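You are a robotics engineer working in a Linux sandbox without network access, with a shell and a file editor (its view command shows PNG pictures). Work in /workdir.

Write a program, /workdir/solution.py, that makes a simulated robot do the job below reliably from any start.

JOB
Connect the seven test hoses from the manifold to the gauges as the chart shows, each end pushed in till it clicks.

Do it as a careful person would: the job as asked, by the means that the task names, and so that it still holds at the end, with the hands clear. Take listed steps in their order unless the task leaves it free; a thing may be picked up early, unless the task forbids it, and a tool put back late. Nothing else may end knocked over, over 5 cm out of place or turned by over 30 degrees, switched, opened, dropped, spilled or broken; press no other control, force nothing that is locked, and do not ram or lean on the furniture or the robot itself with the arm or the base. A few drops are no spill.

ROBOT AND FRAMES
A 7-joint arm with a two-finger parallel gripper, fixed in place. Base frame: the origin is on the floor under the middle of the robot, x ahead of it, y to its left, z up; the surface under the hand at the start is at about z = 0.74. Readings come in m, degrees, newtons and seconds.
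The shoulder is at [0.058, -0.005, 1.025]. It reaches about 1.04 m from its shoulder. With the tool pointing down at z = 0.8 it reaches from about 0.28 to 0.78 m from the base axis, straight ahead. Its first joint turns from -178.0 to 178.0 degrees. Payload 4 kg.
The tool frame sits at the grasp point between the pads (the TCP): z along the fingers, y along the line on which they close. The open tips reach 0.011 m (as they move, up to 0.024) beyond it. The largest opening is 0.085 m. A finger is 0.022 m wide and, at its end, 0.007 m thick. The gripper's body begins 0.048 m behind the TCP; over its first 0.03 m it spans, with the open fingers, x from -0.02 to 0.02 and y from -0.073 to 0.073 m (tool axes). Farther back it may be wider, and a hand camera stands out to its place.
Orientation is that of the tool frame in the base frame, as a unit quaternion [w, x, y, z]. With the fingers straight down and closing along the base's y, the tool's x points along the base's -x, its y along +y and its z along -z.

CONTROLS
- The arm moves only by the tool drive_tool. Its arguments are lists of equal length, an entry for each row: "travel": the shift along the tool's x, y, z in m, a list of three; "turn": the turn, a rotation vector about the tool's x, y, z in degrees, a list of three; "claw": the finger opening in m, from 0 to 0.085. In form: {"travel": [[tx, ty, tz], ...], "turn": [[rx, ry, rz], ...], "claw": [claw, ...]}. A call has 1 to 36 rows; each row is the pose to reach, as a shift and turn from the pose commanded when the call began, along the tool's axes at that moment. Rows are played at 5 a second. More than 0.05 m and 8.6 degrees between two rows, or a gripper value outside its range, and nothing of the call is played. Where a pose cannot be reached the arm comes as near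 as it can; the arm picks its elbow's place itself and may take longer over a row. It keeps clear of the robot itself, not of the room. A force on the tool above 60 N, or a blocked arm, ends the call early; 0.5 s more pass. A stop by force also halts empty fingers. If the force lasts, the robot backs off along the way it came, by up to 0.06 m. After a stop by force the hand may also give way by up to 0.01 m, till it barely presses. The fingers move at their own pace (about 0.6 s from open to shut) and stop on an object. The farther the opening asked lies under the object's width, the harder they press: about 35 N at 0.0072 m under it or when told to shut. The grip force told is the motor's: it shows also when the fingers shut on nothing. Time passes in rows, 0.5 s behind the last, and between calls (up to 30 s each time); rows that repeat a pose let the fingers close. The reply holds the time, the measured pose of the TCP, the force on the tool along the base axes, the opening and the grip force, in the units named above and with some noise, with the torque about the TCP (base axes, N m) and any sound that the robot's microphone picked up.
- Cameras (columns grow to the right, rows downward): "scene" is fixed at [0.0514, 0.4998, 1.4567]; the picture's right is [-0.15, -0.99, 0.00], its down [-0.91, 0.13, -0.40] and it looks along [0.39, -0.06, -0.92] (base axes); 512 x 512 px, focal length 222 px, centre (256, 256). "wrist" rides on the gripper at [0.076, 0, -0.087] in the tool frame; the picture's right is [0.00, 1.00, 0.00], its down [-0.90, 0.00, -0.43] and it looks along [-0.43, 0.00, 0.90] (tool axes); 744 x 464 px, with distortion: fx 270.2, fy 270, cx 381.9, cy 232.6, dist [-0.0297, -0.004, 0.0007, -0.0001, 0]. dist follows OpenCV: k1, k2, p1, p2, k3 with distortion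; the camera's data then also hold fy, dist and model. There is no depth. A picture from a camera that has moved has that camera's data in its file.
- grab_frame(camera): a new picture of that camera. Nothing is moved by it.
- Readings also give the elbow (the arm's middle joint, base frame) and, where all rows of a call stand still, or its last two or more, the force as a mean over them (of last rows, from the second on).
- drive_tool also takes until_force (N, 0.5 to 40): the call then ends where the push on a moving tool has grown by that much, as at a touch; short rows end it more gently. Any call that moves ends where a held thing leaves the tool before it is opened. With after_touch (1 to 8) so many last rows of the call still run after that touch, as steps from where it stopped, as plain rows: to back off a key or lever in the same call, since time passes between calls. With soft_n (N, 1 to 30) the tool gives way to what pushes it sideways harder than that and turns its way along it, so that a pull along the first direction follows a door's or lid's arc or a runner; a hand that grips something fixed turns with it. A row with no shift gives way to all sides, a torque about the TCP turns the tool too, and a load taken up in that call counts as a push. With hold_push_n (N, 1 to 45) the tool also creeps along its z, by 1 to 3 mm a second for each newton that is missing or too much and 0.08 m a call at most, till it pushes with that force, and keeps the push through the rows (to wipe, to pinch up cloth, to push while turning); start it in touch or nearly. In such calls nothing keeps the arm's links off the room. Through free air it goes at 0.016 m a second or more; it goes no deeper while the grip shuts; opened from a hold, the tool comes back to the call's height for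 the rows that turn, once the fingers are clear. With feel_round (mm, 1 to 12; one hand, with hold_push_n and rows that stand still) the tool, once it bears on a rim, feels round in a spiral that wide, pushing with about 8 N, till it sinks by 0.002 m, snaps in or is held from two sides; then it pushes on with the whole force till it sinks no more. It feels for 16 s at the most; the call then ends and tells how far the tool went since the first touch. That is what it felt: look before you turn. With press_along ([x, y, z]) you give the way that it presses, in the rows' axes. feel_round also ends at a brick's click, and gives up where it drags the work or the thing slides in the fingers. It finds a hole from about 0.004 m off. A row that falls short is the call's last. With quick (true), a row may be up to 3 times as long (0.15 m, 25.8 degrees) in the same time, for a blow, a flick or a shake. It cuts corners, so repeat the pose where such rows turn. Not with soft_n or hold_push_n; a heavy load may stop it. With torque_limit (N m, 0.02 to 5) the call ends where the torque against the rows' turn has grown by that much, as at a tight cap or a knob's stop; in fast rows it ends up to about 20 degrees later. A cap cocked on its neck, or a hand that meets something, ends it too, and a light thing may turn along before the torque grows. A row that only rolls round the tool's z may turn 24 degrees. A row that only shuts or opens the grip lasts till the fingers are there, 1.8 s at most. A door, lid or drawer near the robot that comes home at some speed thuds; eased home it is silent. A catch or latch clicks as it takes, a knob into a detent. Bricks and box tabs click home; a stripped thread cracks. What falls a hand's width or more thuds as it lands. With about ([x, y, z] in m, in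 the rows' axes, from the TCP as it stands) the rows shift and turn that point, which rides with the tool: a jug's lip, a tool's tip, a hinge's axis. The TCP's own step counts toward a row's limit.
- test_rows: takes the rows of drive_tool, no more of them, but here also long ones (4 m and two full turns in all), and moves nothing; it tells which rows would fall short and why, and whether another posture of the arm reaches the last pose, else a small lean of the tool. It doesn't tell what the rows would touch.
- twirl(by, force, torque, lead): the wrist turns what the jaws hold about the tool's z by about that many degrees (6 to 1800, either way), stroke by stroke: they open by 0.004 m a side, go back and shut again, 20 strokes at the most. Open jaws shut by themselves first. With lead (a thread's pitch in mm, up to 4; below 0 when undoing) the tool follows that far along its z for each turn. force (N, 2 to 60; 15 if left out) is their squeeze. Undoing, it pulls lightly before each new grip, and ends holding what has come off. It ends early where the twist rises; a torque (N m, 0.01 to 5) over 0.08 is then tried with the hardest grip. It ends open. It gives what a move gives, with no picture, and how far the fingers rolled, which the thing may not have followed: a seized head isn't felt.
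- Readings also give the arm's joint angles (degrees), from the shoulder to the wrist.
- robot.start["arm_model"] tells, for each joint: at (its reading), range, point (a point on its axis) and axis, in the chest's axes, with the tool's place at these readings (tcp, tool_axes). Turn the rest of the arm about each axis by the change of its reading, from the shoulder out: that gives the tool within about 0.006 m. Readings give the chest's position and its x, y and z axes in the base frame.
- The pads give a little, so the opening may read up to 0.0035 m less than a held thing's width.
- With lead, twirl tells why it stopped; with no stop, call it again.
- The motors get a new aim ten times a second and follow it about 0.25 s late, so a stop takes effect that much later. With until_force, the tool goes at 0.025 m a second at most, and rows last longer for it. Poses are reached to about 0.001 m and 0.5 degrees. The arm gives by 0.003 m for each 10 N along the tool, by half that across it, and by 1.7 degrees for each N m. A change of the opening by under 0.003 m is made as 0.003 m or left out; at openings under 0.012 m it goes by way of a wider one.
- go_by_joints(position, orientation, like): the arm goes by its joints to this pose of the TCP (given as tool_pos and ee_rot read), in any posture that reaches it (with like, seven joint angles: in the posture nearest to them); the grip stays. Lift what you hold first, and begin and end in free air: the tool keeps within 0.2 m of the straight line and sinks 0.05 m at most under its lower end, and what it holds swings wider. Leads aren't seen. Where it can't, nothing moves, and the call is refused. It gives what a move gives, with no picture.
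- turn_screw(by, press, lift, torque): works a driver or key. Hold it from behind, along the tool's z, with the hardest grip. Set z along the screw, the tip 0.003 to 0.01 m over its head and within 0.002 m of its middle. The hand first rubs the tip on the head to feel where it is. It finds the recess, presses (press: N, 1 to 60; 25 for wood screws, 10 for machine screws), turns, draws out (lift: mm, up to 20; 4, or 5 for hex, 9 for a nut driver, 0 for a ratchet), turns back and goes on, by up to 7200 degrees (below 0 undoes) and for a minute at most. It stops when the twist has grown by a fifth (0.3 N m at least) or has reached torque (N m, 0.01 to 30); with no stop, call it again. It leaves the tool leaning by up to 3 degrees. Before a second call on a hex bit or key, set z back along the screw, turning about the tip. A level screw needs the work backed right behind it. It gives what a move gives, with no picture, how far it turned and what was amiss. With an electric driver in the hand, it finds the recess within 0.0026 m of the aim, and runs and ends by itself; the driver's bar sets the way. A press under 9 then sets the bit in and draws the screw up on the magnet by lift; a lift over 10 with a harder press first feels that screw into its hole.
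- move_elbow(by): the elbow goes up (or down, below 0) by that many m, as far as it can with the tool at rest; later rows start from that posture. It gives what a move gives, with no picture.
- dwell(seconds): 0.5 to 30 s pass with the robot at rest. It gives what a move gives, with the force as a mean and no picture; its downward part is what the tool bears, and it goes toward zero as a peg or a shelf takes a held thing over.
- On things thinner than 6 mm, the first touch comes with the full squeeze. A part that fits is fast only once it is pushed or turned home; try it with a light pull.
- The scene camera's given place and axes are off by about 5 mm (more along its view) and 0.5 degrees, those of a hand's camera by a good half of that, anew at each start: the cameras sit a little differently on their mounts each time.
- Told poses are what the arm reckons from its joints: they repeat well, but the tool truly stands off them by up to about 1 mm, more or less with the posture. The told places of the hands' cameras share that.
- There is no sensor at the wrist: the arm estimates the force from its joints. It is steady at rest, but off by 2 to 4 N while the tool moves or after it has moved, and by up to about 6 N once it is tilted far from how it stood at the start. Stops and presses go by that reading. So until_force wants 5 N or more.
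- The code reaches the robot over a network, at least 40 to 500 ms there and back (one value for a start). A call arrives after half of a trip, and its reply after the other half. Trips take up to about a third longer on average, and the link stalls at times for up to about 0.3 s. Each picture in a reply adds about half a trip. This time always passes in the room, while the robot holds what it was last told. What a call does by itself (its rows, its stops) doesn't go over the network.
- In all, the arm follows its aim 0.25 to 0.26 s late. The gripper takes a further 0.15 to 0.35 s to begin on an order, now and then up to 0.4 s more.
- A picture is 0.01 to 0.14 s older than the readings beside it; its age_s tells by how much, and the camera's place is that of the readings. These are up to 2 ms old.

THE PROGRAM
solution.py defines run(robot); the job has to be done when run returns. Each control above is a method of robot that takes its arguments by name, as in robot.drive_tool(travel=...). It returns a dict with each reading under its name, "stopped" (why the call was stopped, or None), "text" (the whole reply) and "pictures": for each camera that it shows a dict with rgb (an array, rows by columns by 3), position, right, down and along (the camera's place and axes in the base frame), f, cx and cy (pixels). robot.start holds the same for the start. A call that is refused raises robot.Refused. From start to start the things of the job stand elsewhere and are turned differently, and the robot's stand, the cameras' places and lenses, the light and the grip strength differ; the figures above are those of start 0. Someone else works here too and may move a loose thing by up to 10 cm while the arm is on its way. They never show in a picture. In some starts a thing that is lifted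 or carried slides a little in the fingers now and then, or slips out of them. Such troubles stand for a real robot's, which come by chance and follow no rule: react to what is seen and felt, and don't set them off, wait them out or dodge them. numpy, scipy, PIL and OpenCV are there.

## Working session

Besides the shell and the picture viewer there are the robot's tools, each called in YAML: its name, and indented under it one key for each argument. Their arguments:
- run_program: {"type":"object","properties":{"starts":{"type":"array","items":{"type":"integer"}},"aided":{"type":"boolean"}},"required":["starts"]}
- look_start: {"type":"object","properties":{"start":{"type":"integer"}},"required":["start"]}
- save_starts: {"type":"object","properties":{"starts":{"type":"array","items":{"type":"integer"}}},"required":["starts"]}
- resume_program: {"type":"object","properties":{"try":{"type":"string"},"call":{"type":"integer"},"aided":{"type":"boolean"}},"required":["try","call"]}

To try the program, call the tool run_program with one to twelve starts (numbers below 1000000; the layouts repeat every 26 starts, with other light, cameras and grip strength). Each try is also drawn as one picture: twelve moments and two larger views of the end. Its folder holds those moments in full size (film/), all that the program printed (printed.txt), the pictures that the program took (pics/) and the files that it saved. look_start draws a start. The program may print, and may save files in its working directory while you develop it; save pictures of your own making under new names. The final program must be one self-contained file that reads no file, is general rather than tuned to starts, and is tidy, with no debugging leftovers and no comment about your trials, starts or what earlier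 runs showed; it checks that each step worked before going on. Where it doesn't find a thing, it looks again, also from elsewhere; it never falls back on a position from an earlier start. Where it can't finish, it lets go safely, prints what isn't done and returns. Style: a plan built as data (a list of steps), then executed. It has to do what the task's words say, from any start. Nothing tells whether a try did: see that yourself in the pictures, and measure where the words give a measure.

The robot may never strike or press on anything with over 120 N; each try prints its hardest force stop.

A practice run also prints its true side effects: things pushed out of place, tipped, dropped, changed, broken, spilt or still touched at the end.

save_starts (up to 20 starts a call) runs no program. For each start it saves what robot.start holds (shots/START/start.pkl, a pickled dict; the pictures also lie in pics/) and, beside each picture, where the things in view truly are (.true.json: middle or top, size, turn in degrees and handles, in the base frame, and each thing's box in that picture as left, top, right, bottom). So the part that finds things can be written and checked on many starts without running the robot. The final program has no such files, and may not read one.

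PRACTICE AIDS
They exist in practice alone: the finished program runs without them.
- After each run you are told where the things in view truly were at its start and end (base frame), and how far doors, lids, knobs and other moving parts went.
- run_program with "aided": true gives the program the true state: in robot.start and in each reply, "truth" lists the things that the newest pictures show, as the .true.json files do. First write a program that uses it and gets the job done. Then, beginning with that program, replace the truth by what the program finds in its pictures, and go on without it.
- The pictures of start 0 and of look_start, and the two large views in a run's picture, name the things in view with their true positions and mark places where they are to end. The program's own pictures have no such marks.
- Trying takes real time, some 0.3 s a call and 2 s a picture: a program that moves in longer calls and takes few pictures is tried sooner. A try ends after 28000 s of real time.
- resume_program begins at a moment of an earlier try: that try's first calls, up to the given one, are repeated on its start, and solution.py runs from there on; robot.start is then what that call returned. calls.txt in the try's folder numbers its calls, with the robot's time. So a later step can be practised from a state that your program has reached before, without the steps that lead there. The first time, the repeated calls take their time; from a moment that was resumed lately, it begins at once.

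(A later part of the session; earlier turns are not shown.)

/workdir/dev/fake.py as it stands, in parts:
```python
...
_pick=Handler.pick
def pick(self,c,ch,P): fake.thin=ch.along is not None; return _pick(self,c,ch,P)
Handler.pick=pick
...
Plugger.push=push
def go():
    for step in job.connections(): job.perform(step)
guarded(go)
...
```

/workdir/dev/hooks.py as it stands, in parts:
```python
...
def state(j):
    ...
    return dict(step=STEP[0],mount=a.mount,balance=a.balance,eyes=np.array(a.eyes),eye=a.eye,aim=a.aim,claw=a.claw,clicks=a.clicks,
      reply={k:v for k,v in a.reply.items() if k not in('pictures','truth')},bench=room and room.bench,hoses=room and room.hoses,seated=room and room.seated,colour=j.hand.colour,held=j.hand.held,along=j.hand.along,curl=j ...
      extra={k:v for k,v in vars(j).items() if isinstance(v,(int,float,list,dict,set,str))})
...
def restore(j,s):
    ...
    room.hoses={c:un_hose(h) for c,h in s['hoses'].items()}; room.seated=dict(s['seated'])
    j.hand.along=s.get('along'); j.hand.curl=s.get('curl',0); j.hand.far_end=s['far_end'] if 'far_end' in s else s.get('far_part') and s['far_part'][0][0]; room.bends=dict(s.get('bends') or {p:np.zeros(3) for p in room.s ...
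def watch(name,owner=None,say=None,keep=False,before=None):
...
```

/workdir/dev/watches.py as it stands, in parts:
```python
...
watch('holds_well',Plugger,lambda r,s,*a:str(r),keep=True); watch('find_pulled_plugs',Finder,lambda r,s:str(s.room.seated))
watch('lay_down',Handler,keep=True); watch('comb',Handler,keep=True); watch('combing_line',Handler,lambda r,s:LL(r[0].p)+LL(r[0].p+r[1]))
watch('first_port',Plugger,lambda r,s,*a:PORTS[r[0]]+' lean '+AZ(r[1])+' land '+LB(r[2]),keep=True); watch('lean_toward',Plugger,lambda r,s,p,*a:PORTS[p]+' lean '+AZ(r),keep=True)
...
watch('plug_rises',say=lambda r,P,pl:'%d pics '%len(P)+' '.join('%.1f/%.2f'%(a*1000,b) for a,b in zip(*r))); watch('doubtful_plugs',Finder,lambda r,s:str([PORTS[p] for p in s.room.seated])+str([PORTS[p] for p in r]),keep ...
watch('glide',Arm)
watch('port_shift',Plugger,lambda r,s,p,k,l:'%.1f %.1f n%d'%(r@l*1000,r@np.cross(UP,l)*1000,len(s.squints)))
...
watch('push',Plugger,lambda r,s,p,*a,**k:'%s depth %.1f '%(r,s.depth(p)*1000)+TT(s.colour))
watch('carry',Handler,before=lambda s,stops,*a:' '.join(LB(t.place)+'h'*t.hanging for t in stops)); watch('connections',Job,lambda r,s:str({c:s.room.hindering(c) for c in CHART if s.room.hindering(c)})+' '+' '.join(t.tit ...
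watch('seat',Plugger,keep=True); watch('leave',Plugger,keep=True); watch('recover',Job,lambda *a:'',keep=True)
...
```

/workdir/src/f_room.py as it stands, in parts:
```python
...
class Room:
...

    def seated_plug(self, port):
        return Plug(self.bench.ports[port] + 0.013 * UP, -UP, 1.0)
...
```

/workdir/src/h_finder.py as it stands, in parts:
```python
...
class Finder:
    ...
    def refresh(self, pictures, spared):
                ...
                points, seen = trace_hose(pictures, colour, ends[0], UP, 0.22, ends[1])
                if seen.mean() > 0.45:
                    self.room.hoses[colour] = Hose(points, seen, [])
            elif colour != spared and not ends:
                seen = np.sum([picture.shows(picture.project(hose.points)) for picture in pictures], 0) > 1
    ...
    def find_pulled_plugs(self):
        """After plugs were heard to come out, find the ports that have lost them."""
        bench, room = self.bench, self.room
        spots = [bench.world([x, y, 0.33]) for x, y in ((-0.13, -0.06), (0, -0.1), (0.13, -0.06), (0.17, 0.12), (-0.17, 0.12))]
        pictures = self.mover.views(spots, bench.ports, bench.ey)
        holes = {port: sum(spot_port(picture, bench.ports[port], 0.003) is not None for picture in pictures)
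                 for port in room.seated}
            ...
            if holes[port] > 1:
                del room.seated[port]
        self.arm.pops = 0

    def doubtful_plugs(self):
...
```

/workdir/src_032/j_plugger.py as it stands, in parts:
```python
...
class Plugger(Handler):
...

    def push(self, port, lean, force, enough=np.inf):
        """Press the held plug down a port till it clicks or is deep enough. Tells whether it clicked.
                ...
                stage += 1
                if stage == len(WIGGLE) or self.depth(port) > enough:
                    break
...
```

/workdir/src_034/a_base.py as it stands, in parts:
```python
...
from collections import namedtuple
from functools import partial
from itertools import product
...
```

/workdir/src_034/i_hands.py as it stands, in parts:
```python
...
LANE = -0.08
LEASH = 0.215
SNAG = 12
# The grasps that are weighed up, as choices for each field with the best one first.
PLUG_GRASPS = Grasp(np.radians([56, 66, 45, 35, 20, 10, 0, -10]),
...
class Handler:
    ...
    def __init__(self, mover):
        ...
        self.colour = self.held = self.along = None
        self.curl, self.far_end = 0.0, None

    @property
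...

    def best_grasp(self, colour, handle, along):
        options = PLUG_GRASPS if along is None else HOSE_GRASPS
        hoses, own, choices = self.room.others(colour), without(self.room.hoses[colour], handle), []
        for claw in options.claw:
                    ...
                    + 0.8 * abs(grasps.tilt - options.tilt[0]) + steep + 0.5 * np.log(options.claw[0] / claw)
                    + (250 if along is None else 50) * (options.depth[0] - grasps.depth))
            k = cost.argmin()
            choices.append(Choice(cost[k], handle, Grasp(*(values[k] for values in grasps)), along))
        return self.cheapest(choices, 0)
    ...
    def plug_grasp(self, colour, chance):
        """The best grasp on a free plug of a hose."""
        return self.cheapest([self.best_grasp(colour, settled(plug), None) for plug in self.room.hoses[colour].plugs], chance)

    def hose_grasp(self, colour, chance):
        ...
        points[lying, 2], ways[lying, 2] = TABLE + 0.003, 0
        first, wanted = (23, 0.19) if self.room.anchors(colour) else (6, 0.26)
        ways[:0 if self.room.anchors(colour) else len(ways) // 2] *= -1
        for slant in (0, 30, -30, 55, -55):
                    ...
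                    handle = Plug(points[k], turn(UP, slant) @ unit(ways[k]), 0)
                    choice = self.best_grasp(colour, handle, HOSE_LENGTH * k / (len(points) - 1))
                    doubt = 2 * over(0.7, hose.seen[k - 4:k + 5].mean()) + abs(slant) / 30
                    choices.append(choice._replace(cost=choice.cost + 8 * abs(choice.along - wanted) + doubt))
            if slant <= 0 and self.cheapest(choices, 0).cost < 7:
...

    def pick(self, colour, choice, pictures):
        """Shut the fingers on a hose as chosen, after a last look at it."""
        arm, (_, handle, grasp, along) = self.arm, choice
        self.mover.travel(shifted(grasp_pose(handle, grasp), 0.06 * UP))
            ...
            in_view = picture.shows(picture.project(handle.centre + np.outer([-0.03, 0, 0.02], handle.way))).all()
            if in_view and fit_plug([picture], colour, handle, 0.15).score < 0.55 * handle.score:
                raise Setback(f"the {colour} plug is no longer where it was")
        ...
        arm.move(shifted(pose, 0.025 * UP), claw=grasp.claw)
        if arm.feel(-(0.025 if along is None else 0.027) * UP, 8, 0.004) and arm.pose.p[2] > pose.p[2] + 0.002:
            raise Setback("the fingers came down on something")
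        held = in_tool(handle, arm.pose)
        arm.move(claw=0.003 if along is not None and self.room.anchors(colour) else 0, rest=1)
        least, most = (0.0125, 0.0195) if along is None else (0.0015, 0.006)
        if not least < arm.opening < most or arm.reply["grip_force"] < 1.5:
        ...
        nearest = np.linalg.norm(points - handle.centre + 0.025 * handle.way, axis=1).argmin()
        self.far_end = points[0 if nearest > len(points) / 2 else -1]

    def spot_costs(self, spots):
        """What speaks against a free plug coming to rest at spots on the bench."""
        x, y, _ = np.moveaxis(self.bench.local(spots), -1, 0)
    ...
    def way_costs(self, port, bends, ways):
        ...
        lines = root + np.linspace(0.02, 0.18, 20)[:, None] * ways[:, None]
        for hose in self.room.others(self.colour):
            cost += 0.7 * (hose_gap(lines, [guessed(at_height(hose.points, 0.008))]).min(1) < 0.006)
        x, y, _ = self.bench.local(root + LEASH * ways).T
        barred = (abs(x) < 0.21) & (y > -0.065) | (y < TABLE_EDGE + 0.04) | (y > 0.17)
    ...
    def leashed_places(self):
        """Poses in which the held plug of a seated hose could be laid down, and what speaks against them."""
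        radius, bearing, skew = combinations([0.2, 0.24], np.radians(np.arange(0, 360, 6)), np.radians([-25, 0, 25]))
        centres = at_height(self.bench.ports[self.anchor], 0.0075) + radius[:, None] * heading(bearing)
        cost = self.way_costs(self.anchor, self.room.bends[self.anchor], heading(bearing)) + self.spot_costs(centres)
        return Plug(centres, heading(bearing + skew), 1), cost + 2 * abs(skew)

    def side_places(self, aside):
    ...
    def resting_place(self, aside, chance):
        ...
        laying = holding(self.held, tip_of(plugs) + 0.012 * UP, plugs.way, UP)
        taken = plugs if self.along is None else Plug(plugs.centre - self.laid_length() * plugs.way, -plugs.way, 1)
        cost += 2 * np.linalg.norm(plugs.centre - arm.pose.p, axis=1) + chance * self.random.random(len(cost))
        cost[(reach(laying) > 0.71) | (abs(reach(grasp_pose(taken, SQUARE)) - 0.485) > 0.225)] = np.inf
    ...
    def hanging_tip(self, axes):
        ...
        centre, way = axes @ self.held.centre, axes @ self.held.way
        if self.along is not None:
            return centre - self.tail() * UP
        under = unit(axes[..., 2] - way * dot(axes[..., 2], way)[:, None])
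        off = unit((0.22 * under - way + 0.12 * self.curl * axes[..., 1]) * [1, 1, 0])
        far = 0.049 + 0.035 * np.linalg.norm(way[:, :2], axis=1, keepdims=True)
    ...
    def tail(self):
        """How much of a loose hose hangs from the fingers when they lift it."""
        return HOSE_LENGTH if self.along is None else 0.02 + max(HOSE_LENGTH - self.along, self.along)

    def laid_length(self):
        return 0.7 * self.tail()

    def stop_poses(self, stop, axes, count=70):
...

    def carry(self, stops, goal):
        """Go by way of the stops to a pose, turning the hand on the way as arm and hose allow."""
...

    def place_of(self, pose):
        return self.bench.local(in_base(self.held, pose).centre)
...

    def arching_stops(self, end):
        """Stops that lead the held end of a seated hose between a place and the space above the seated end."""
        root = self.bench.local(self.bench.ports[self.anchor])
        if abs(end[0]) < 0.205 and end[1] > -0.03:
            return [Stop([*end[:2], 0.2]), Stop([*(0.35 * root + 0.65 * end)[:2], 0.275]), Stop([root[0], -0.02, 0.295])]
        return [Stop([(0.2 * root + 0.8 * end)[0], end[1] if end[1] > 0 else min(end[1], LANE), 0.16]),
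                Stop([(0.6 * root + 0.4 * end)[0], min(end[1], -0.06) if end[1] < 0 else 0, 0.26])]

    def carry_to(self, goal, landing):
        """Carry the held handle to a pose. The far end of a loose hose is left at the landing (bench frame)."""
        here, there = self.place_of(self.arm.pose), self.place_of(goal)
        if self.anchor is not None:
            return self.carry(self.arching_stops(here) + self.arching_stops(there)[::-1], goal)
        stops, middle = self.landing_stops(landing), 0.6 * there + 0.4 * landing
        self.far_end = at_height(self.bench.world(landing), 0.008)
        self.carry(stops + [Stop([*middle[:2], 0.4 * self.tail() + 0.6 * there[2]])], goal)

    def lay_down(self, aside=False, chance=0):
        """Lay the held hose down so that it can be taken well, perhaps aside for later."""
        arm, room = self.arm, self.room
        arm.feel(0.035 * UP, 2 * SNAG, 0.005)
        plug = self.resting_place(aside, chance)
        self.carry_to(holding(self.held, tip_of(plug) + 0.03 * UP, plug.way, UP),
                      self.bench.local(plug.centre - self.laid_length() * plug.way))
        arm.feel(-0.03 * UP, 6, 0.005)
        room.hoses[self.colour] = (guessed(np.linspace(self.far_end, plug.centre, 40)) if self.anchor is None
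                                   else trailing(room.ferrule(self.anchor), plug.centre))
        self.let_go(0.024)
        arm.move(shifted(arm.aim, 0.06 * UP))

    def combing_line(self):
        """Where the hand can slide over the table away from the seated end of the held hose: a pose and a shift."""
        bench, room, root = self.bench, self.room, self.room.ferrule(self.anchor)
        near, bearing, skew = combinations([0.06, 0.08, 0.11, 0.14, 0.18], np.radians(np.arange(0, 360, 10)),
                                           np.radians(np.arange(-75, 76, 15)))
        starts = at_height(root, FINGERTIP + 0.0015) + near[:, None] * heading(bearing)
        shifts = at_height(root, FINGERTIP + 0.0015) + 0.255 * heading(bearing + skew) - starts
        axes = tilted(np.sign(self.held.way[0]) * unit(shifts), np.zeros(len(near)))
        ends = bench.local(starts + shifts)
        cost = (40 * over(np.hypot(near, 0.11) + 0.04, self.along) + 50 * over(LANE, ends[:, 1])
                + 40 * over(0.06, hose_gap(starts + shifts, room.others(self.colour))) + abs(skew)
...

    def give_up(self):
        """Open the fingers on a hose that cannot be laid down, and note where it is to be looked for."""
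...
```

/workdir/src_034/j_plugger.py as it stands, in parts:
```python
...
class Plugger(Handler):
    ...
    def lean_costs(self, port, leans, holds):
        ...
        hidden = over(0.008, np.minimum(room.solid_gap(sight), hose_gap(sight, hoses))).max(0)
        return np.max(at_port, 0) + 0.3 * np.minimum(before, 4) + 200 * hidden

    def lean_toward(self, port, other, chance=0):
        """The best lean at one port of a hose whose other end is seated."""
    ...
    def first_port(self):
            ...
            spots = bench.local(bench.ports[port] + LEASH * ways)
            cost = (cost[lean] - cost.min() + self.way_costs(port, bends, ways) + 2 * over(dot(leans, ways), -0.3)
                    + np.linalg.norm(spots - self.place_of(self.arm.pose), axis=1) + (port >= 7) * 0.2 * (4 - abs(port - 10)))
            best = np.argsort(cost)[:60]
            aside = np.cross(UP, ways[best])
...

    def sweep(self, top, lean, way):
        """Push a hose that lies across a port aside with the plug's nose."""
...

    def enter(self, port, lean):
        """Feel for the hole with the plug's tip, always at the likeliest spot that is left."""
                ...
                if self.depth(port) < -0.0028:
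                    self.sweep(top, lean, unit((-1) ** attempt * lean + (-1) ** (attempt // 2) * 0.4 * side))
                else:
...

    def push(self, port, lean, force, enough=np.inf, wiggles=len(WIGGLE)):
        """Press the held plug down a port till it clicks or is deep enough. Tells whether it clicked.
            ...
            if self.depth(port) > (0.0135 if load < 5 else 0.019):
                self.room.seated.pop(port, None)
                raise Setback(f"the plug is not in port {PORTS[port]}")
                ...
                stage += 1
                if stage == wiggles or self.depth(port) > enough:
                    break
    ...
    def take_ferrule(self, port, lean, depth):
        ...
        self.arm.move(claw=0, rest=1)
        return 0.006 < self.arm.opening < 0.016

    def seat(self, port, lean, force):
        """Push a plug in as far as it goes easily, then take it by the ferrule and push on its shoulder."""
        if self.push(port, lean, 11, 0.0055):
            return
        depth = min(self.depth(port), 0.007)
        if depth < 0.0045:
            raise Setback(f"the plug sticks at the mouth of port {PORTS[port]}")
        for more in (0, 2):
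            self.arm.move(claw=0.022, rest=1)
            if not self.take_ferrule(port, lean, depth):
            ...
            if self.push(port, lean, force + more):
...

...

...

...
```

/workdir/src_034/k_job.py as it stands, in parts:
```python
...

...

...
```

```bash
cd /workdir && cat > /tmp/ed2.py <<'EOF'
exec(open('/workdir/dev/sub.py').read())
sub('h','''                if seen.mean() > 0.45:
                    self.room.hoses[colour] = Hose(points, seen, [])
''','''                sure = ndimage.uniform_filter1d(seen, 5) > 0.53
                if sure.mean() > 0.15:
                    self.room.hoses[colour] = guessed(points if sure.mean() > 0.6 else np.vstack([points[sure], arch(*ends).points]))
''')
# ---- hands
sub('i','''LEASH = 0.215
SNAG = 12
''','''LEASH = 0.215
''')
sub('i','''        self.curl, self.far_end = 0.0, None
''','''        self.curl, self.far_end, self.entangled = 0.0, None, False
''')
sub('i','''    def best_grasp(self, colour, handle, along):
        options = PLUG_GRASPS if along is None else HOSE_GRASPS
''','''    def best_grasp(self, colour, handle, along, chance):
        options = PLUG_GRASPS if along is None else HOSE_GRASPS
        luck = chance * self.random.random(len(options.tilt))
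''')
sub('i','''                    + (250 if along is None else 50) * (options.depth[0] - grasps.depth))
''','''                    + (250 if along is None else 50) * (options.depth[0] - grasps.depth)
                    + np.interp(grasps.tilt, np.sort(options.tilt), luck))
''')
sub('i','''        return self.cheapest([self.best_grasp(colour, settled(plug), None) for plug in self.room.hoses[colour].plugs], chance)
''','''        plugs = self.room.hoses[colour].plugs
        return self.cheapest([self.best_grasp(colour, settled(plug), None, chance / 2) for plug in plugs], chance)
''')
sub('i','''        first, wanted = (23, 0.19) if self.room.anchors(colour) else (6, 0.26)
''','''        first, wanted, weight = (26, 0.28, 16) if self.room.anchors(colour) else (6, 0.26, 8)
''')
sub('i','''HOSE_LENGTH * k / (len(points) - 1))''','''HOSE_LENGTH * k / (len(points) - 1), 0)''')
sub('i','''choice.cost + 8 * abs(choice.along - wanted)''','''choice.cost + weight * abs(choice.along - wanted)''')
sub('i','''    def pick(self, colour, choice, pictures):
        """Shut the fingers on a hose as chosen, after a last look at it."""
''','''    def pick(self, colour, choice, pictures, wary):
        """Shut the fingers on a hose as chosen, after a last look at it. A wary hand leaves a plug that is in doubt."""
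''')
sub('i','''            if in_view and fit_plug(''','''            if wary and in_view and fit_plug(''')
sub('i','''        if arm.feel(-(0.025 if along is None else 0.027) * UP, 8, 0.004) and arm.pose.p[2] > pose.p[2] + 0.002:
            raise Setback("the fingers came down on something")
        held = in_tool(handle, arm.pose)
        arm.move(claw=0.003 if along is not None and self.room.anchors(colour) else 0, rest=1)
''','''        bottom = pose.p - 0.002 * (along is not None) * UP
        if all(arm.feel(bottom - arm.aim.p, force, 0.004) and arm.pose.p[2] > pose.p[2] + 0.002 for force in (8, 12)):
            raise Setback("the fingers came down on something")
        held = in_tool(handle, arm.pose)
        arm.move(claw=0, rest=1)
''')
sub('i','''        self.far_end = points[0 if nearest > len(points) / 2 else -1]
''','''        self.far_end = points[0 if nearest > len(points) / 2 else -1]
        x, y, _ = self.bench.local(points).T
        self.entangled = bool(self.room.seated) and ((abs(x) < 0.19) & (y > -0.04)).any()
''')
sub('i','''        for hose in self.room.others(self.colour):
            cost += 0.7 * (hose_gap(lines, [guessed(at_height(hose.points, 0.008))]).min(1) < 0.006)
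''','''        for colour, hose in self.room.hoses.items():
            crossing = hose_gap(lines, [guessed(at_height(hose.points, 0.008))]).min(1) < 0.006
            cost += (colour != self.colour) * (1.5 if self.room.anchors(colour) else 0.7) * crossing
''')
sub('i','''        """Poses in which the held plug of a seated hose could be laid down, and what speaks against them."""
''','''        """Poses in which the held handle of a seated hose could be laid down, and what speaks against them."""
''')
sub('i','''        return Plug(centres, heading(bearing + skew), 1), cost + 2 * abs(skew)
''','''        ways = heading(bearing + skew)
        return Plug(centres - (self.along is not None) * self.laid_length() * ways, ways, 1), cost + 2 * abs(skew)
''')
sub('i','''        taken = plugs if self.along is None else Plug(plugs.centre - self.laid_length() * plugs.way, -plugs.way, 1)
''','''        taken = plugs if self.along is None else self.trailing_plug(plugs)
''')
sub('i','''        """How much of a loose hose hangs from the fingers when they lift it."""
        return HOSE_LENGTH if self.along is None else 0.02 + max(HOSE_LENGTH - self.along, self.along)

    def laid_length(self):
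        return 0.7 * self.tail()
''','''        """How much of the hose hangs from the fingers when they lift it."""
        if self.along is None:
            return HOSE_LENGTH
        return 0.04 + HOSE_LENGTH - self.along if self.anchor is not None else 0.02 + max(HOSE_LENGTH - self.along, self.along)

    def laid_length(self):
        return 0.7 * self.tail()

    def trailing_plug(self, handle):
        """Where the plug that hangs from the held handle comes to lie when that is laid down as given."""
        way = -handle.way if self.anchor is None else handle.way
        return Plug(handle.centre + self.laid_length() * way, way, 1)
''')
s=open('/workdir/src/i_hands.py').read()
a=s.index('    def carry(self, stops, goal):'); b=s.index('    def place_of(')
s=s[:a]+'''    def route(self, stops, goal):
        """Poses and postures by way of the stops to a goal. Once it is high up, the hand turns as arm and hose allow."""
        arm, last = self.arm, (stacked([goal]), *self.mover.postures(stacked([goal])))
        high = np.cumsum([stop.hanging or stop.place[2] > 0.06 for stop in stops])[:, None]
        turns = arm.joints.forward(arm.posture + np.minimum(high / max(high.max() - 2, 1), 1) * (last[1][0] - arm.posture))[1]
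        layers = [self.stop_poses(stop, axes) for stop, axes in zip(stops, turns)] + [last]
        totals, before, ways = np.zeros(1), arm.posture[None], [[]]
        for _, q, cost in layers:
            steps = totals + np.square(q[:, None] - before) @ [1, 1, 1, 1, 1, 2, 0.5]
            totals, before = steps.min(1) + cost, q
            ways = [ways[parent] + [k] for k, parent in enumerate(steps.argmin(1))]
        if not np.isfinite(totals.min()):
            raise Setback("there is no way to carry a hose")
        return [(pick_out(poses, k), q[k]) for (poses, q, _), k in zip(layers, ways[totals.argmin()])]

    def passable(self, posture):
        """Whether the hand and what it holds stay clear of solids while the joints turn evenly to a posture."""
        poses = Pose(*self.arm.joints.forward(np.linspace(self.arm.posture, posture, 20)[1:-1])[:2])
        return min(self.room.gaps(poses, self.arm.opening, [])[0].min(),
                   self.room.solid_gap(tip_of(in_base(self.held, poses))).min()) > 0.005

    def carry(self, stops, goal):
        """Go by way of the stops to a pose. A hose that is caught is kept low from there on, or else put back."""
        arm, route = self.arm, self.route(stops, goal)
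        force = SNAG if self.anchor is not None or self.entangled else None
        trail, ceiling, detour = [(arm.aim, arm.posture)], np.inf, False
        for pose, posture in route:
            if detour and not self.passable(posture) or pose.p[2] > ceiling and pose is not route[-1][0]:
                detour = True
                continue
            detour = arm.glide(pose, posture, force)
            if arm.opening < 0.001:
                raise Setback("a hose slipped out of the fingers")
            if detour:
                ceiling = max(pose.p[2] - 0.05, arm.aim.p[2] + 0.01)
            else:
                trail.append((pose, posture))
        if detour:
            for pose, posture in trail[-2::-1] if self.place_of(trail[0][0])[2] < 0.05 else []:
                if arm.glide(pose, posture, force):
                    break
            self.give_up()
            raise Setback("a hose is caught on something")

'''+s[b:]
a=s.index('    def arching_stops('); b=s.index('    def give_up(')
s=s[:a]+'''    def arching_stops(self, end):
        """Stops that lead the held end of a seated hose between a place and the space above the seated end."""
        root = self.bench.local(self.bench.ports[self.anchor])
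        if abs(end[0]) < 0.205 and end[1] > -0.03:
            return [Stop([*end[:2], 0.2]), Stop([*(0.35 * root + 0.65 * end)[:2], 0.275]), Stop([root[0], -0.02, 0.295])]
        return [Stop([(0.2 * root + 0.8 * end)[0], end[1] if end[1] > 0 else min(end[1], LANE), 0.16]),
                Stop([(0.6 * root + 0.4 * end)[0], min(end[1], -0.06) if end[1] < 0 else 0, 0.26])]

    def lifting_stops(self):
        """Stops that take up the held end of a seated hose, first out from under the arches at the fixtures' ends."""
        x, y, z = here = self.place_of(self.arm.pose)
        out = np.array([np.copysign(0.26, x), y, 0.04])
        slack = np.linalg.norm(self.bench.world(out) - self.bench.ports[self.anchor]) < (self.along or HOSE_LENGTH) - 0.05
        if 0.16 < abs(x) < 0.24 and y > -0.03 and z < 0.03 and slack and len(self.room.seated) > 1:
            return [Stop(out)] + self.arching_stops(out)
        return self.arching_stops(here)

    def carry_to(self, goal, landing):
        """Carry the held handle to a pose. An end that hangs from it is left at the landing (bench frame)."""
        there = self.place_of(goal)
        if self.anchor is not None:
            touch = [] if self.along is None else [Stop([*landing[:2], 0], True)]
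            return self.carry(self.lifting_stops() + self.arching_stops(there)[::-1] + touch, goal)
        stops, middle = self.landing_stops(landing), 0.6 * there + 0.4 * landing
        self.far_end = at_height(self.bench.world(landing), 0.008)
        self.carry(stops + [Stop([*middle[:2], 0.4 * self.tail() + 0.6 * there[2]])], goal)

    def lay_down(self, aside=False, chance=0):
        """Lay the held hose down so that it can be taken well, perhaps aside for later."""
        arm, room = self.arm, self.room
        handle = self.resting_place(aside, chance)
        end = self.trailing_plug(handle).centre
        self.carry_to(holding(self.held, tip_of(handle) + 0.03 * UP, handle.way, UP), self.bench.local(end))
        arm.feel(-0.03 * UP, 6, 0.005)
        room.hoses[self.colour] = (guessed(np.linspace(end, handle.centre, 40)) if self.anchor is None
                                   else trailing(room.ferrule(self.anchor), handle.centre if self.along is None else end))
        self.let_go(0.024)
        self.mover.rise(0.09)

'''+s[b:]
open('/workdir/src/i_hands.py','w').write(s)
EOF
python3 /tmp/ed2.py
```

```text
(no output)
```

```bash
cd /workdir && cat > /tmp/ed3.py <<'EOF'
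exec(open('/workdir/dev/sub.py').read())
sub('i','pose.p[2] - 0.05, arm.aim.p[2] + 0.01','pose.p[2] - 0.03, arm.aim.p[2] + 0.01')
sub('i','(26, 0.28, 16)','(28, 0.28, 16)')
sub('i','''        return Plug(centres - (self.along is not None) * self.laid_length() * ways, ways, 1), cost + 2 * abs(skew)
''','''        if self.along is not None:
            centres = centres - self.laid_length() * ways + over(0.26, self.along) * UP
        return Plug(centres, ways, 1), cost + 2 * abs(skew)
''')
sub('i','''Plug(handle.centre + self.laid_length() * way, way, 1)''','''Plug(at_height(handle.centre + self.laid_length() * way, 0.0075), way, 1)''')
# ---- plugger
sub('j','''        return np.max(at_port, 0) + 0.3 * np.minimum(before, 4) + 200 * hidden
''','''        corridor = room.solid_gap(top + 0.03 * UP + np.linspace(0.025, 0.06, 8)[:, None, None] * leans).min(0)
        return np.max(at_port, 0) + 0.3 * np.minimum(before, 4) + 200 * hidden + 1000 * over(0.016, corridor)
''')
sub('j','''def lean_toward(self, port, other, chance=0):''','''def lean_toward(self, port, other, chance):''')
sub('j','''self.way_costs(port, bends, ways) + 2 * over(dot(leans, ways), -0.3)
                    + np.linalg.norm(''','''self.way_costs(port, bends, ways)
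                    + np.interp(dot(leans, ways), [-0.3, -0.05, 1], [0, 0.5, 9])
                    + np.linalg.norm(''')
s=open('/workdir/src/j_plugger.py').read()
def cut(a,b,new):
    global s
    i=s.index(a); k=s.index(b,i) if b else len(s); s=s[:i]+new+s[k:]
cut('    def sweep(','    def enter(','''    def sweep(self, top, lean, way, length):
        """Push a hose that lies across a port aside with the plug's nose."""
        arm = self.arm
        arm.move(shifted(arm.aim, 0.006 * UP), holding(self.held, top + 0.014 * way + 0.011 * UP, -UP, lean), step=0.005)
        arm.feel(-0.0092 * UP, 5, 0.002)
        arm.feel(-(0.014 + length) * way, 8, 0.004)

''')
s=s.replace("(-1) ** (attempt // 2) * 0.4 * side))","(-1) ** (attempt // 2) * 0.4 * side), 0.007)")
s=s.replace("return 0.006 < self.arm.opening < 0.016","return 0.006 < self.arm.opening < 0.019")
cut('    def seat(',None,'''    def seat(self, port, lean, force):
        """Push a plug in as far as it goes easily, then take it by the ferrule and push on its shoulder.

        Tells whether it clicked. If not, it is held by its hexagon again.
        """
        arm, held = self.arm, self.held
        if self.push(port, lean, 11, 0.0055):
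            return True
        depth = min(self.depth(port), 0.007)
        if depth < 0.0045:
            return False
        for more in (0, 2):
            arm.move(claw=0.022, rest=1)
            if not self.take_ferrule(port, lean, depth):
                raise Setback(f"the plug did not stay in port {PORTS[port]}")
            if self.push(port, lean, force + more):
                return True
        arm.move(claw=0.024, rest=1)
        arm.move(holding(held, self.bench.ports[port] - depth * UP, -UP, lean), step=0.01)
        arm.move(claw=0, rest=1)
        self.held = held
        return False

    def insert(self, port, lean, force):
        """Bring the held plug home. Where it won't go, a hose may be under it: it is drawn out and wipes the port clear."""
        arm, top = self.arm, self.bench.ports[port]
        way = self.bench.ey * np.sign(self.bench.local(top)[1] - GAUGE_ROW / 2)
        for attempt in range(3):
            if attempt:
                self.sweep(top, lean, (-1) ** (attempt + 1) * way, 0.034 - 0.007 * attempt)
                arm.move(shifted(arm.aim, 0.03 * UP), holding(self.held, top + 0.032 * UP, -UP, lean), step=0.015)
            self.enter(port, lean)
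            if self.seat(port, lean, force):
                return
            if arm.feel(0.025 * UP, 2 * SNAG, 0.005):
                break
        raise Setback(f"the plug did not click in port {PORTS[port]}")

    def approach(self, port, *poses):
        """Shift the hand through poses near a port, unless something is in the way."""
        for pose in poses:
            start = self.arm.aim
            if self.arm.feel(pose.p - start.p, 14, 0.01) and np.linalg.norm(pose.p - self.arm.pose.p) > 0.003:
                self.arm.move(start)
                raise Setback(f"something is in the way before port {PORTS[port]}")

    def leave(self, lean):
        """Let go of a seated plug and get clear of it: back from its hose, then up over the arches."""
        arm = self.arm
        back = self.drawn_back(arm.aim, 0.09 * lean + 0.03 * UP)
        self.let_go(0.022)
        arm.feel(back.p - arm.aim.p, SNAG, 0.01)
        self.mover.rise(0.22)
        arm.move(claw=READY)

    def plug_in(self, force, chance):
        room, bench, anchor = self.room, self.bench, self.anchor
        if anchor is None:
            port, lean, landing = self.first_port()
        else:
            port = sum(ENDS[self.colour]) - anchor
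            lean, landing = self.lean_toward(port, anchor, chance), None
        ready = holding(self.held, bench.ports[port] + 0.012 * UP, -UP, lean)
        before = self.drawn_back(ready, 0.06 * lean)
        self.carry_to(shifted(before, 0.03 * UP), landing)
        self.approach(port, before, ready)
        try:
            self.insert(port, lean, force)
        except Setback:
            self.arm.feel(0.02 * UP, 2 * SNAG, 0.005)
            raise
        room.seated[port], room.bends[port], room.misses = self.colour, self.curl * np.cross(lean, UP), []
        room.hoses[self.colour] = (trailing(room.ferrule(port), at_height(bench.world(landing), 0.008)) if anchor is None
                                   else arch(room.ferrule(anchor), room.ferrule(port)))
        self.leave(lean)

    def press_again(self, port, chance):
        """Come back to a seated plug that its hose may have drawn up a little, and press it home."""
        arm, self.colour, self.held = self.arm, self.room.seated[port], pushing_grip()
        try:
            lean = self.lean_toward(port, sum(ENDS[self.colour]) - port, chance)
            pose = holding(self.held, self.bench.ports[port] - 0.008 * UP, -UP, lean)
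            back = self.drawn_back(pose, 0.09 * lean + 0.03 * UP)
            self.mover.travel(self.drawn_back(back, 0.09 * UP))
            arm.move(claw=0.022)
            self.approach(port, back, pose)
            try:
                if not self.take_ferrule(port, lean, 0.008) and arm.opening < 0.006:
                    del self.room.seated[port]
                    raise Setback(f"the fingers found no plug in port {PORTS[port]}")
                self.push(port, lean, 22)
            finally:
                self.leave(lean)
        finally:
            self.colour = self.held = None


''')
s=s.replace("def push(self, port, lean, force, enough=np.inf, wiggles=len(WIGGLE)):","def push(self, port, lean, force, enough=np.inf):").replace("stage == wiggles or","stage == len(WIGGLE) or")
open('/workdir/src/j_plugger.py','w').write(s)
EOF
python3 /tmp/ed3.py; grep -n "step=0.015, rest=2" src/j_plugger.py
```

```text
97:        arm.move(holding(known, top + 0.012 * UP, -UP, lean), step=0.015, rest=2)
```

```bash
cd /workdir && cat > /tmp/ed4.py <<'EOF'
exec(open('/workdir/dev/sub.py').read())
sub('j','''        arm = self.arm
        back = self.drawn_back(arm.aim, 0.09 * lean + 0.03 * UP)
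        self.let_go(0.022)
        arm.feel(back.p - arm.aim.p, SNAG, 0.01)
''','''        arm, start = self.arm, self.arm.aim
        back = self.drawn_back(start, 0.09 * lean + 0.03 * UP)
        self.let_go(0.022)
        if arm.feel(back.p - start.p, SNAG, 0.01):
            arm.move(Pose((start.p + arm.aim.p) / 2, start.R))
''')
sub('h','''        bench, room = self.bench, self.room
        spots = [bench.world([x, y, 0.33])''','''        bench, room = self.bench, self.room
        if not self.arm.pops:
            return
        spots = [bench.world([x, y, 0.33])''')
sub('h','''                del room.seated[port]
        self.arm.pops = 0
''','''                room.unseat(port)
        self.arm.pops = 0
''')
sub('f','''    def seated_plug(self, port):''','''    def unseat(self, port):
        """Note that a port has lost its plug, which is to be looked for there."""
        colour = self.seated.pop(port, None)
        for anchor in self.anchors(colour):
            self.hoses[colour] = trailing(self.ferrule(anchor), self.bench.ports[port])

    def seated_plug(self, port):''')
sub('j','self.room.seated.pop(port, None)','self.room.unseat(port)')
sub('j','del self.room.seated[port]','self.room.unseat(port)')
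s=open('/workdir/src/k_job.py').read()
def cut(a,b,new):
    global s
    i=s.index(a); k=s.index(b,i) if b else len(s); s=s[:i]+new+s[k:]
s=s.replace("ROUNDS = 3\nTIME_LIMIT = 6000","ROUNDS = 10\nTIME_LIMIT = 5000").replace("self.doubtful = None\n\n    @property","self.doubtful = []\n\n    @property")
s=s.replace("hand.pick(colour, choice, pictures)","hand.pick(colour, choice, pictures, wary=self.setbacks % 2 == 0)")
cut('    def connect(','    def retire(','''    def connect(self, colour, ends):
        """Push plugs of a hose home till so many of its ends are seated. A hose that is held badly is laid down anew."""
        hand = self.hand
        for moves in range(4):
            seated = len(self.room.anchors(colour))
            if seated >= ends:
                return
            self.take(colour, 2.5 + 3.5 * seated + 3 * moves if moves or self.setbacks % 3 < 2 else -3)
            if hand.holds_well(1.3 + moves):
                hand.plug_in(22 + min(self.setbacks, 3), self.setbacks)
            else:
                hand.lay_down(chance=3 * (moves + self.setbacks))
        if len(self.room.anchors(colour)) < ends:
            raise Setback(f"no plug of the {colour} hose can be taken")

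    def inspect(self):
        self.doubtful = self.finder.doubtful_plugs() if self.room.seated else []

    def press_doubtful(self):
        """Press home those plugs that do not seem to be all the way in."""
        for port in np.roll(self.doubtful, self.setbacks).tolist():
            if port in self.room.seated:
                self.hand.press_again(port, 3 * self.setbacks)
            self.doubtful.remove(port)

    def recover(self):
        """Get the hand free and into the open after a setback."""
        arm, hand = self.arm, self.hand
        with suppress(Setback):
            if hand.held and hand.along is None and arm.opening > 0.006 and arm.claw == 0:
                arm.aim = arm.pose
                hand.lay_down()
        with suppress(Setback):
            hand.give_up() if hand.held else hand.let_go()
        with suppress(Setback):
            if self.room:
                self.mover.rise(0.25)

''')
cut('    def connections(',None,'''    def connections(self):
        """The steps for all hoses, in the order that needs the fewest of them laid aside. Each skips what is done."""
        hindering = {colour: self.room.hindering(colour) for colour in CHART}
        order = min(gauge_orders(), key=lambda order: len(
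            {other for k, colour in enumerate(order) for other in hindering[colour] if other in order[k:]}))
        steps = [Step("find the plugs that came out", self.finder.find_pulled_plugs, 2)]
        for colour in order:
            steps += [Step(f"clear the way for the {colour} hose", partial(self.clear_way, colour), 2),
                      Step(f"plug in one end of the {colour} hose", partial(self.connect, colour, 1), 6),
                      Step(f"plug in both ends of the {colour} hose", partial(self.connect, colour, 2), 8)]
        return steps + [Step("look at the plugs", self.inspect, 2),
                        Step("press doubtful plugs home", self.press_doubtful, 3),
                        Step("draw the hand back", self.retire, 3)]

    def perform(self, step):
        """Try a step till it has worked, or till a plug has come out. Tells whether it has worked."""
        for self.setbacks in range(step.tries):
            try:
                step.action()
                return True
            except Setback as setback:
                print(f"{step.title}: {setback}")
                self.recover()
            if self.arm.pops:
                break
        return False

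    def work_through(self, plan):
        """Perform the steps in their order, and begin again while a plug has come out or a hose is left."""
        for _ in range(ROUNDS):
            for step in plan:
                if self.arm.reply["time"] > TIME_LIMIT:
                    return
                if not self.perform(step) and self.arm.pops:
                    break
            if not self.arm.pops and not self.unconnected():
                return

    def report(self):
        for colour in self.unconnected():
            print(f"Not done: the {colour} hose does not join port {CHART[colour][0]} to gauge {CHART[colour][1]}.")
        for port in self.doubtful:
            print(f"Not done: the plug in port {PORTS[port]} may not be all the way in.")
        if self.arm.pops:
            print("Not done: a plug has come out of its port.")


def run(robot):
    job = Job(robot)
    if all(job.perform(step) for step in job.preparation()):
        job.work_through(job.connections())
    job.report()
''')
open('/workdir/src/k_job.py','w').write(s)
sub('a','from functools import partial','from contextlib import suppress\nfrom functools import partial')
# dev
sub('/workdir/dev/watches.py',"; watch('comb',Handler,keep=True); watch('combing_line',Handler,lambda r,s:LL(r[0].p)+LL(r[0].p+r[1]))","; watch('rise',Mover); watch('insert',Plugger,keep=True); watch('give_up',Handler,lambda *a:''); watch('refresh',Finder)")
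sub('/workdir/dev/watches.py',"r[:-2:4]","r[1:-3:3]")
sub('/workdir/dev/watches.py',"watch('glide',Arm)","watch('glide',Arm); _gl=Arm.glide\ndef _gl2(s,p,*a):\n    r=_gl(s,p,*a)\n    if r: log('<',CALLS[0],'SNAG on the way to',LL(p.p))\n    return r\nArm.glide=_gl2")
sub('/workdir/dev/hooks.py',"far_end=j.hand.far_end,","far_end=j.hand.far_end,entangled=j.hand.entangled,")
sub('/workdir/dev/hooks.py',"j.hand.along=s.get('along');","j.hand.along=s.get('along'); j.hand.entangled=s.get('entangled',False);")
sub('/workdir/dev/fake.py',"    for step in job.connections(): job.perform(step)","    job.work_through(job.connections()); job.report()")
EOF
python3 /tmp/ed4.py; export OMP_NUM_THREADS=1 OPENBLAS_NUM_THREADS=1; ./mk.sh full "TMAX=3000"; head -12 dev/common.py | cut -c1-200; (time python3 dev/fake.py 016_start23) 2>&1 | tail -5 & (python3 dev/fake.py 015_start2 2>&1 | tail -3); wait; grep -E "PRINT|SETBACK|Trace|Error|^!" /tmp/fake016_start23/log.txt /tmp/fake015_start2/log.txt | cut -c1-200
```

```text
import glob, json, pickle, sys, time, os
for _f in sorted(glob.glob('/workdir/src/*.py')):
    exec(compile(open(_f).read(), _f, 'exec'))
def load(png):
    d=json.load(open(png[:-4]+'.json')); d['rgb']=cv2.imread(png)[...,::-1].copy()
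    return Picture(d)
def pics(run,cam='wrist'): return [load(f) for f in sorted(glob.glob(f'/workdir/runs/{run}/pics/*_{cam}.png'))]
def save(name,img): cv2.imwrite(f'/workdir/v/{name}.png',np.clip(img,0,255).astype(np.uint8)[...,::-1] if img.ndim==3 else np.clip(img,0,255).astype(np.uint8))
def grid(ims,n):
    h=max(i.shape[0] for i in ims); w=max(i.shape[1] for i in ims)
    ims=[np.pad(i,((0,h-i.shape[0]),(0,w-i.shape[1]),(0,0))) for i in ims]
    ims+= [np.zeros_like(ims[0])]*(-len(ims)%n)
EXC TypeError: pick() got an unexpected keyword argument 'wary'
seated 0 t 9.3 calls 6
seated 0 t 9.7 calls 6

real	0m2.049s
user	0m1.261s
sys	0m0.107s
/tmp/fake016_start23/log.txt:Traceback (most recent call last):
/tmp/fake016_start23/log.txt:TypeError: pick() got an unexpected keyword argument 'wary'
/tmp/fake015_start2/log.txt:Traceback (most recent call last):
/tmp/fake015_start2/log.txt:TypeError: pick() got an unexpected keyword argument 'wary'
```

```bash
cd /workdir && cat > /tmp/ed5.py <<'EOF'
exec(open('/workdir/dev/sub.py').read())
sub('k','''                if not self.perform(step) and self.arm.pops:
''','''                self.perform(step)
                if self.arm.pops:
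''')
sub('k','self.finder.find_pulled_plugs, 2)','self.finder.find_pulled_plugs, 1)')
sub('/workdir/dev/fake.py',"def pick(self,c,ch,P): fake.thin=ch.along is not None; return _pick(self,c,ch,P)","def pick(self,c,ch,P,wary): fake.thin=ch.along is not None; return _pick(self,c,ch,P,wary)")
EOF
python3 /tmp/ed5.py; export OMP_NUM_THREADS=1 OPENBLAS_NUM_THREADS=1; ./mk.sh full "TMAX=3000"; (time python3 dev/fake.py 016_start23) 2>&1 | tail -5 & (python3 dev/fake.py 015_start2 2>&1 | tail -3); wait; grep -E "PRINT|SETBACK|Trace|Error|^!" /tmp/fake016_start23/log.txt /tmp/fake015_start2/log.txt | cut -c1-200
```

```text
seated 14 t 1589.2 calls 580
seated 14 t 1577.4 calls 586

real	0m35.119s
user	0m34.077s
sys	0m0.288s
```

```bash
cd /workdir && cat > /tmp/ed6.py <<'EOF'
exec(open('/workdir/dev/sub.py').read())
sub('/workdir/dev/fake.py',"def go():","""if os.environ.get('FORCE'):
    _pg=Handler.plug_grasp; _done=set()
    def pg(self,c,ch):
        r=_pg(self,c,ch)
        if self.room.anchors(c) and c not in _done: _done.add(c); return r._replace(cost=np.inf)
        return r
    Handler.plug_grasp=pg
def go():""")
EOF
python3 /tmp/ed6.py; export OMP_NUM_THREADS=1 OPENBLAS_NUM_THREADS=1;  (FORCE=1 python3 dev/fake.py 016_start12) 2>&1 | tail -5 & (FORCE=1 python3 dev/fake.py 016_start20 2>&1 | tail -3); wait; grep -hE "PRINT|SETBACK|Trace|Error|^!|hose_grasp|resting" /tmp/fake016_start12/log.txt /tmp/fake016_start20/log.txt | cut -c1-170 | head -60; grep -A22 -m1 resting /tmp/fake016_start20/log.txt | cut -c1-150
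```

```text
seated 14 t 1908.3 calls 671
seated 14 t 2161.9 calls 747
< 6 hose_grasp 1.8s cost 1.2 (204.4 67.0 3.0) az173 el0 s0.00 tilt 0 roll 0 depth -1.0 claw 28 flip 1 along 0.288
< 11 resting_place 1.1s (390.0 -60.0 7.5) az0 el0 s1.00
< 61 hose_grasp 2.2s cost 0.0 (115.0 -73.3 27.5) az-25 el-31 s0.00 tilt 0 roll 0 depth 14.0 claw 45 flip 1 along 0.27905084745762715
< 66 resting_place 0.6s (-197.8 -79.2 7.5) az-153 el0 s1.00
< 117 resting_place 1.1s (270.0 -60.0 7.5) az0 el0 s1.00
< 167 hose_grasp 2.7s cost 0.0 (295.0 -73.3 27.5) az-25 el-31 s0.00 tilt 0 roll 0 depth 14.0 claw 45 flip 1 along 0.27905084745762715
< 172 resting_place 0.7s (296.1 -60.6 7.5) az-21 el0 s1.00
< 254 hose_grasp 2.5s cost 0.3 (-119.9 -61.3 27.5) az-160 el-31 s0.00 tilt 0 roll 0 depth 14.0 claw 28 flip 1 along 0.27905084745762715
< 259 resting_place 0.7s (-107.8 -79.2 7.5) az-153 el0 s1.00
< 306 hose_grasp 2.0s cost 0.9 (-335.4 39.8 3.0) az5 el0 s0.00 tilt 0 roll 0 depth -1.0 claw 45 flip 1 along 0.27
< 343 hose_grasp 2.6s cost 0.3 (247.1 -41.0 35.8) az-15 el-32 s0.00 tilt 0 roll 0 depth 14.0 claw 45 flip 1 along 0.2619661016949153
< 348 resting_place 0.9s (233.2 -71.7 7.5) az-27 el0 s1.00
< 395 hose_grasp 2.1s cost 0.8 (-221.2 10.7 3.0) az25 el0 s0.00 tilt 0 roll 0 depth -1.0 claw 45 flip 1 along 0.252
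< 400 resting_place 1.2s (-270.0 30.0 7.5) az15 el0 s1.00
< 454 hose_grasp 2.9s cost 0.1 (-299.9 -61.3 27.5) az-160 el-31 s0.00 tilt 0 roll 0 depth 14.0 claw 45 flip -1 along 0.27905084745762715
< 459 resting_place 0.9s (-301.0 -45.7 7.5) az-165 el0 s1.00
< 506 hose_grasp 1.7s cost 1.9 (-384.7 121.0 3.0) az-26 el0 s0.00 tilt -40 roll 0 depth -3.7 claw 45 flip -1 along 0.198
< 511 resting_place 1.3s (-330.0 -60.0 7.5) az-180 el0 s1.00
< 560 hose_grasp 3.1s cost 0.0 (-158.9 -75.4 27.5) az-155 el-31 s0.00 tilt 0 roll 0 depth 14.0 claw 45 flip 1 along 0.27905084745762715
< 565 resting_place 0.6s (-152.8 -79.2 7.5) az-153 el0 s1.00
< 645 hose_grasp 2.8s cost 0.0 (-254.9 -61.3 27.5) az-160 el-31 s0.00 tilt 0 roll 0 depth 14.0 claw 45 flip 1 along 0.27905084745762715
< 650 resting_place 0.8s (-250.3 -62.8 7.5) az-159 el0 s1.00
< 40 hose_grasp 2.7s cost 0.3 (202.0 -41.3 35.8) az-15 el-32 s0.00 tilt 0 roll 0 depth 14.0 claw 45 flip -1 along 0.2619661016949153
< 45 resting_place 0.6s (191.6 -64.5 7.5) az-24 el0 s1.00
< 128 hose_grasp 2.3s cost 0.9 (-30.0 -61.0 27.5) az-160 el-31 s0.00 tilt 0 roll 0 depth 14.0 claw 28 flip 1 along 0.27905084745762715
< 133 resting_place 1.0s (298.5 54.0 7.5) az18 el0 s1.00
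< 216 hose_grasp 2.8s cost 0.0 (107.8 -87.2 27.5) az-30 el-31 s0.00 tilt 0 roll 0 depth 14.0 claw 45 flip 1 along 0.27905084745762715
< 221 resting_place 0.7s (104.5 -85.4 7.5) az-30 el0 s1.00
< 305 hose_grasp 2.9s cost 0.0 (233.6 101.6 27.5) az35 el-31 s0.00 tilt 0 roll 0 depth 14.0 claw 45 flip 1 along 0.27905084745762715
< 310 resting_place 0.8s (247.6 -69.3 7.5) az-24 el0 s1.00
< 398 hose_grasp 3.0s cost 0.3 (-279.6 100.2 27.5) az145 el-31 s0.00 tilt 0 roll 0 depth 14.0 claw 28 flip -1 along 0.27905084745762715
< 403 resting_place 1.0s (-299.0 52.4 7.5) az162 el0 s1.00
< 486 hose_grasp 2.7s cost 0.0 (165.6 -59.4 27.5) az-20 el-31 s0.00 tilt 0 roll 0 depth 14.0 claw 45 flip 1 along 0.27905084745762715
< 491 resting_place 0.7s (174.9 -45.6 7.5) az-49 el0 s1.00
< 574 hose_grasp 3.1s cost 0.0 (69.8 -73.6 27.5) az-25 el-31 s0.00 tilt 0 roll 0 depth 14.0 claw 45 flip 1 along 0.27905084745762715
< 579 resting_place 0.9s (-268.5 -28.7 7.5) az-137 el0 s1.00
< 45 resting_place 0.6s (191.6 -64.5 7.5) az-24 el0 s1.00
> 45 carry (171 -80 160) (108 -60 260) (104 -64 260) (162 -80 160) (265 -97 0)h
46 drive 119.7 4 q [-48, 27, 0, 103, -14, 67, 125] (167.6 -79.1 166.6) F [0, 0, 0] o 0.003 5   
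47 drive 125.4 8 q [-12, 13, 0, 101, 15, 74, 82] (106.4 -48.8 263.8) F [0, 0, 0] o 0.003 5   
48 drive 127.1 4 q [-9, 16, 0, 100, 17, 78, 67] (103.1 -50.7 263.2) F [0, 0, 0] o 0.003 5   
49 drive 132.6 4 q [-29, 19, 0, 112, 7, 54, 95] (156.8 -78.5 164.8) F [0, 0, 0] o 0.003 5   
50 drive 137.3 4 q [-44, 26, 0, 112, 1, 41, 106] (237.4 -83.7 115.7) F [0, 0, 0] o 0.003 5   
51 drive 141.9 4 q [-37, 33, 0, 119, 0, 26, 103] (187.1 -62.5 42.8) F [0, 0, 0] o 0.003 5   
52 drive 144.2 7 q [-37, 38, 0, 120, 0, 21, 103] (187.1 -62.5 12.8) F [0, 0, 0] o 0.003 5   
53 drive 145.5 2 q [-37, 38, 0, 120, 0, 21, 103] (187.1 -62.5 12.8) F [0, 0, 0] o 0.024 5   
54 drive 149.5 4 q [-37, 27, 0, 117, 0, 34, 103] (187.1 -62.5 90.0) F [0, 0, 0] o 0.024 5   
55 go_by 152.5 0 q [-68, 0, 0, 130, -24, 45, 63] (178.5 -168.5 209.8) F [0, 0, 0] o 0.024 5   
56 PIC wrist
57 go_by 156.1 0 q [-48, 32, 0, 87, -2, 81, 41] (241.7 -92.3 197.9) F [0, 0, 0] o 0.024 5   
58 PIC wrist
< 58 free_ends 0.0s 1.45 sn1.00 (287.6 -106.6 8.0) az-24 el0 s0.80
< 58 locate 0.1s white 2 pics r2.80 (287.6 -106.6 8.0) az-24 el0 s0.80 
< 58 plug_grasp 0.1s cost 0.8 (287.6 -106.6 7.5) az-24 el0 s0.80 tilt 35 roll 0 depth 0.0 claw 28 flip 1
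59 go_by 166.8 0 q [-24, 34, 1, 121, 61, 39, -141] (281.1 -103.8 88.1) F [0, 0, 0] o 0.024 5   
60 PIC wrist
61 drive 168.6 2 q [-24, 40, 2, 122, 67, 36, -149] (281.1 -103.8 53.1) F [0, 0, 0] o 0.028 5   
62 drive 170.9 7 q [-23, 43, 3, 122, 72, 34, -156] (281.1 -103.8 28.1) F [0, 0, 0] o 0.028 5   
63 drive 172.2 2 q [-23, 43, 3, 122, 72, 34, -156] (281.1 -103.8 28.1) F [0, 0, 0] o 0.0176 5   
```

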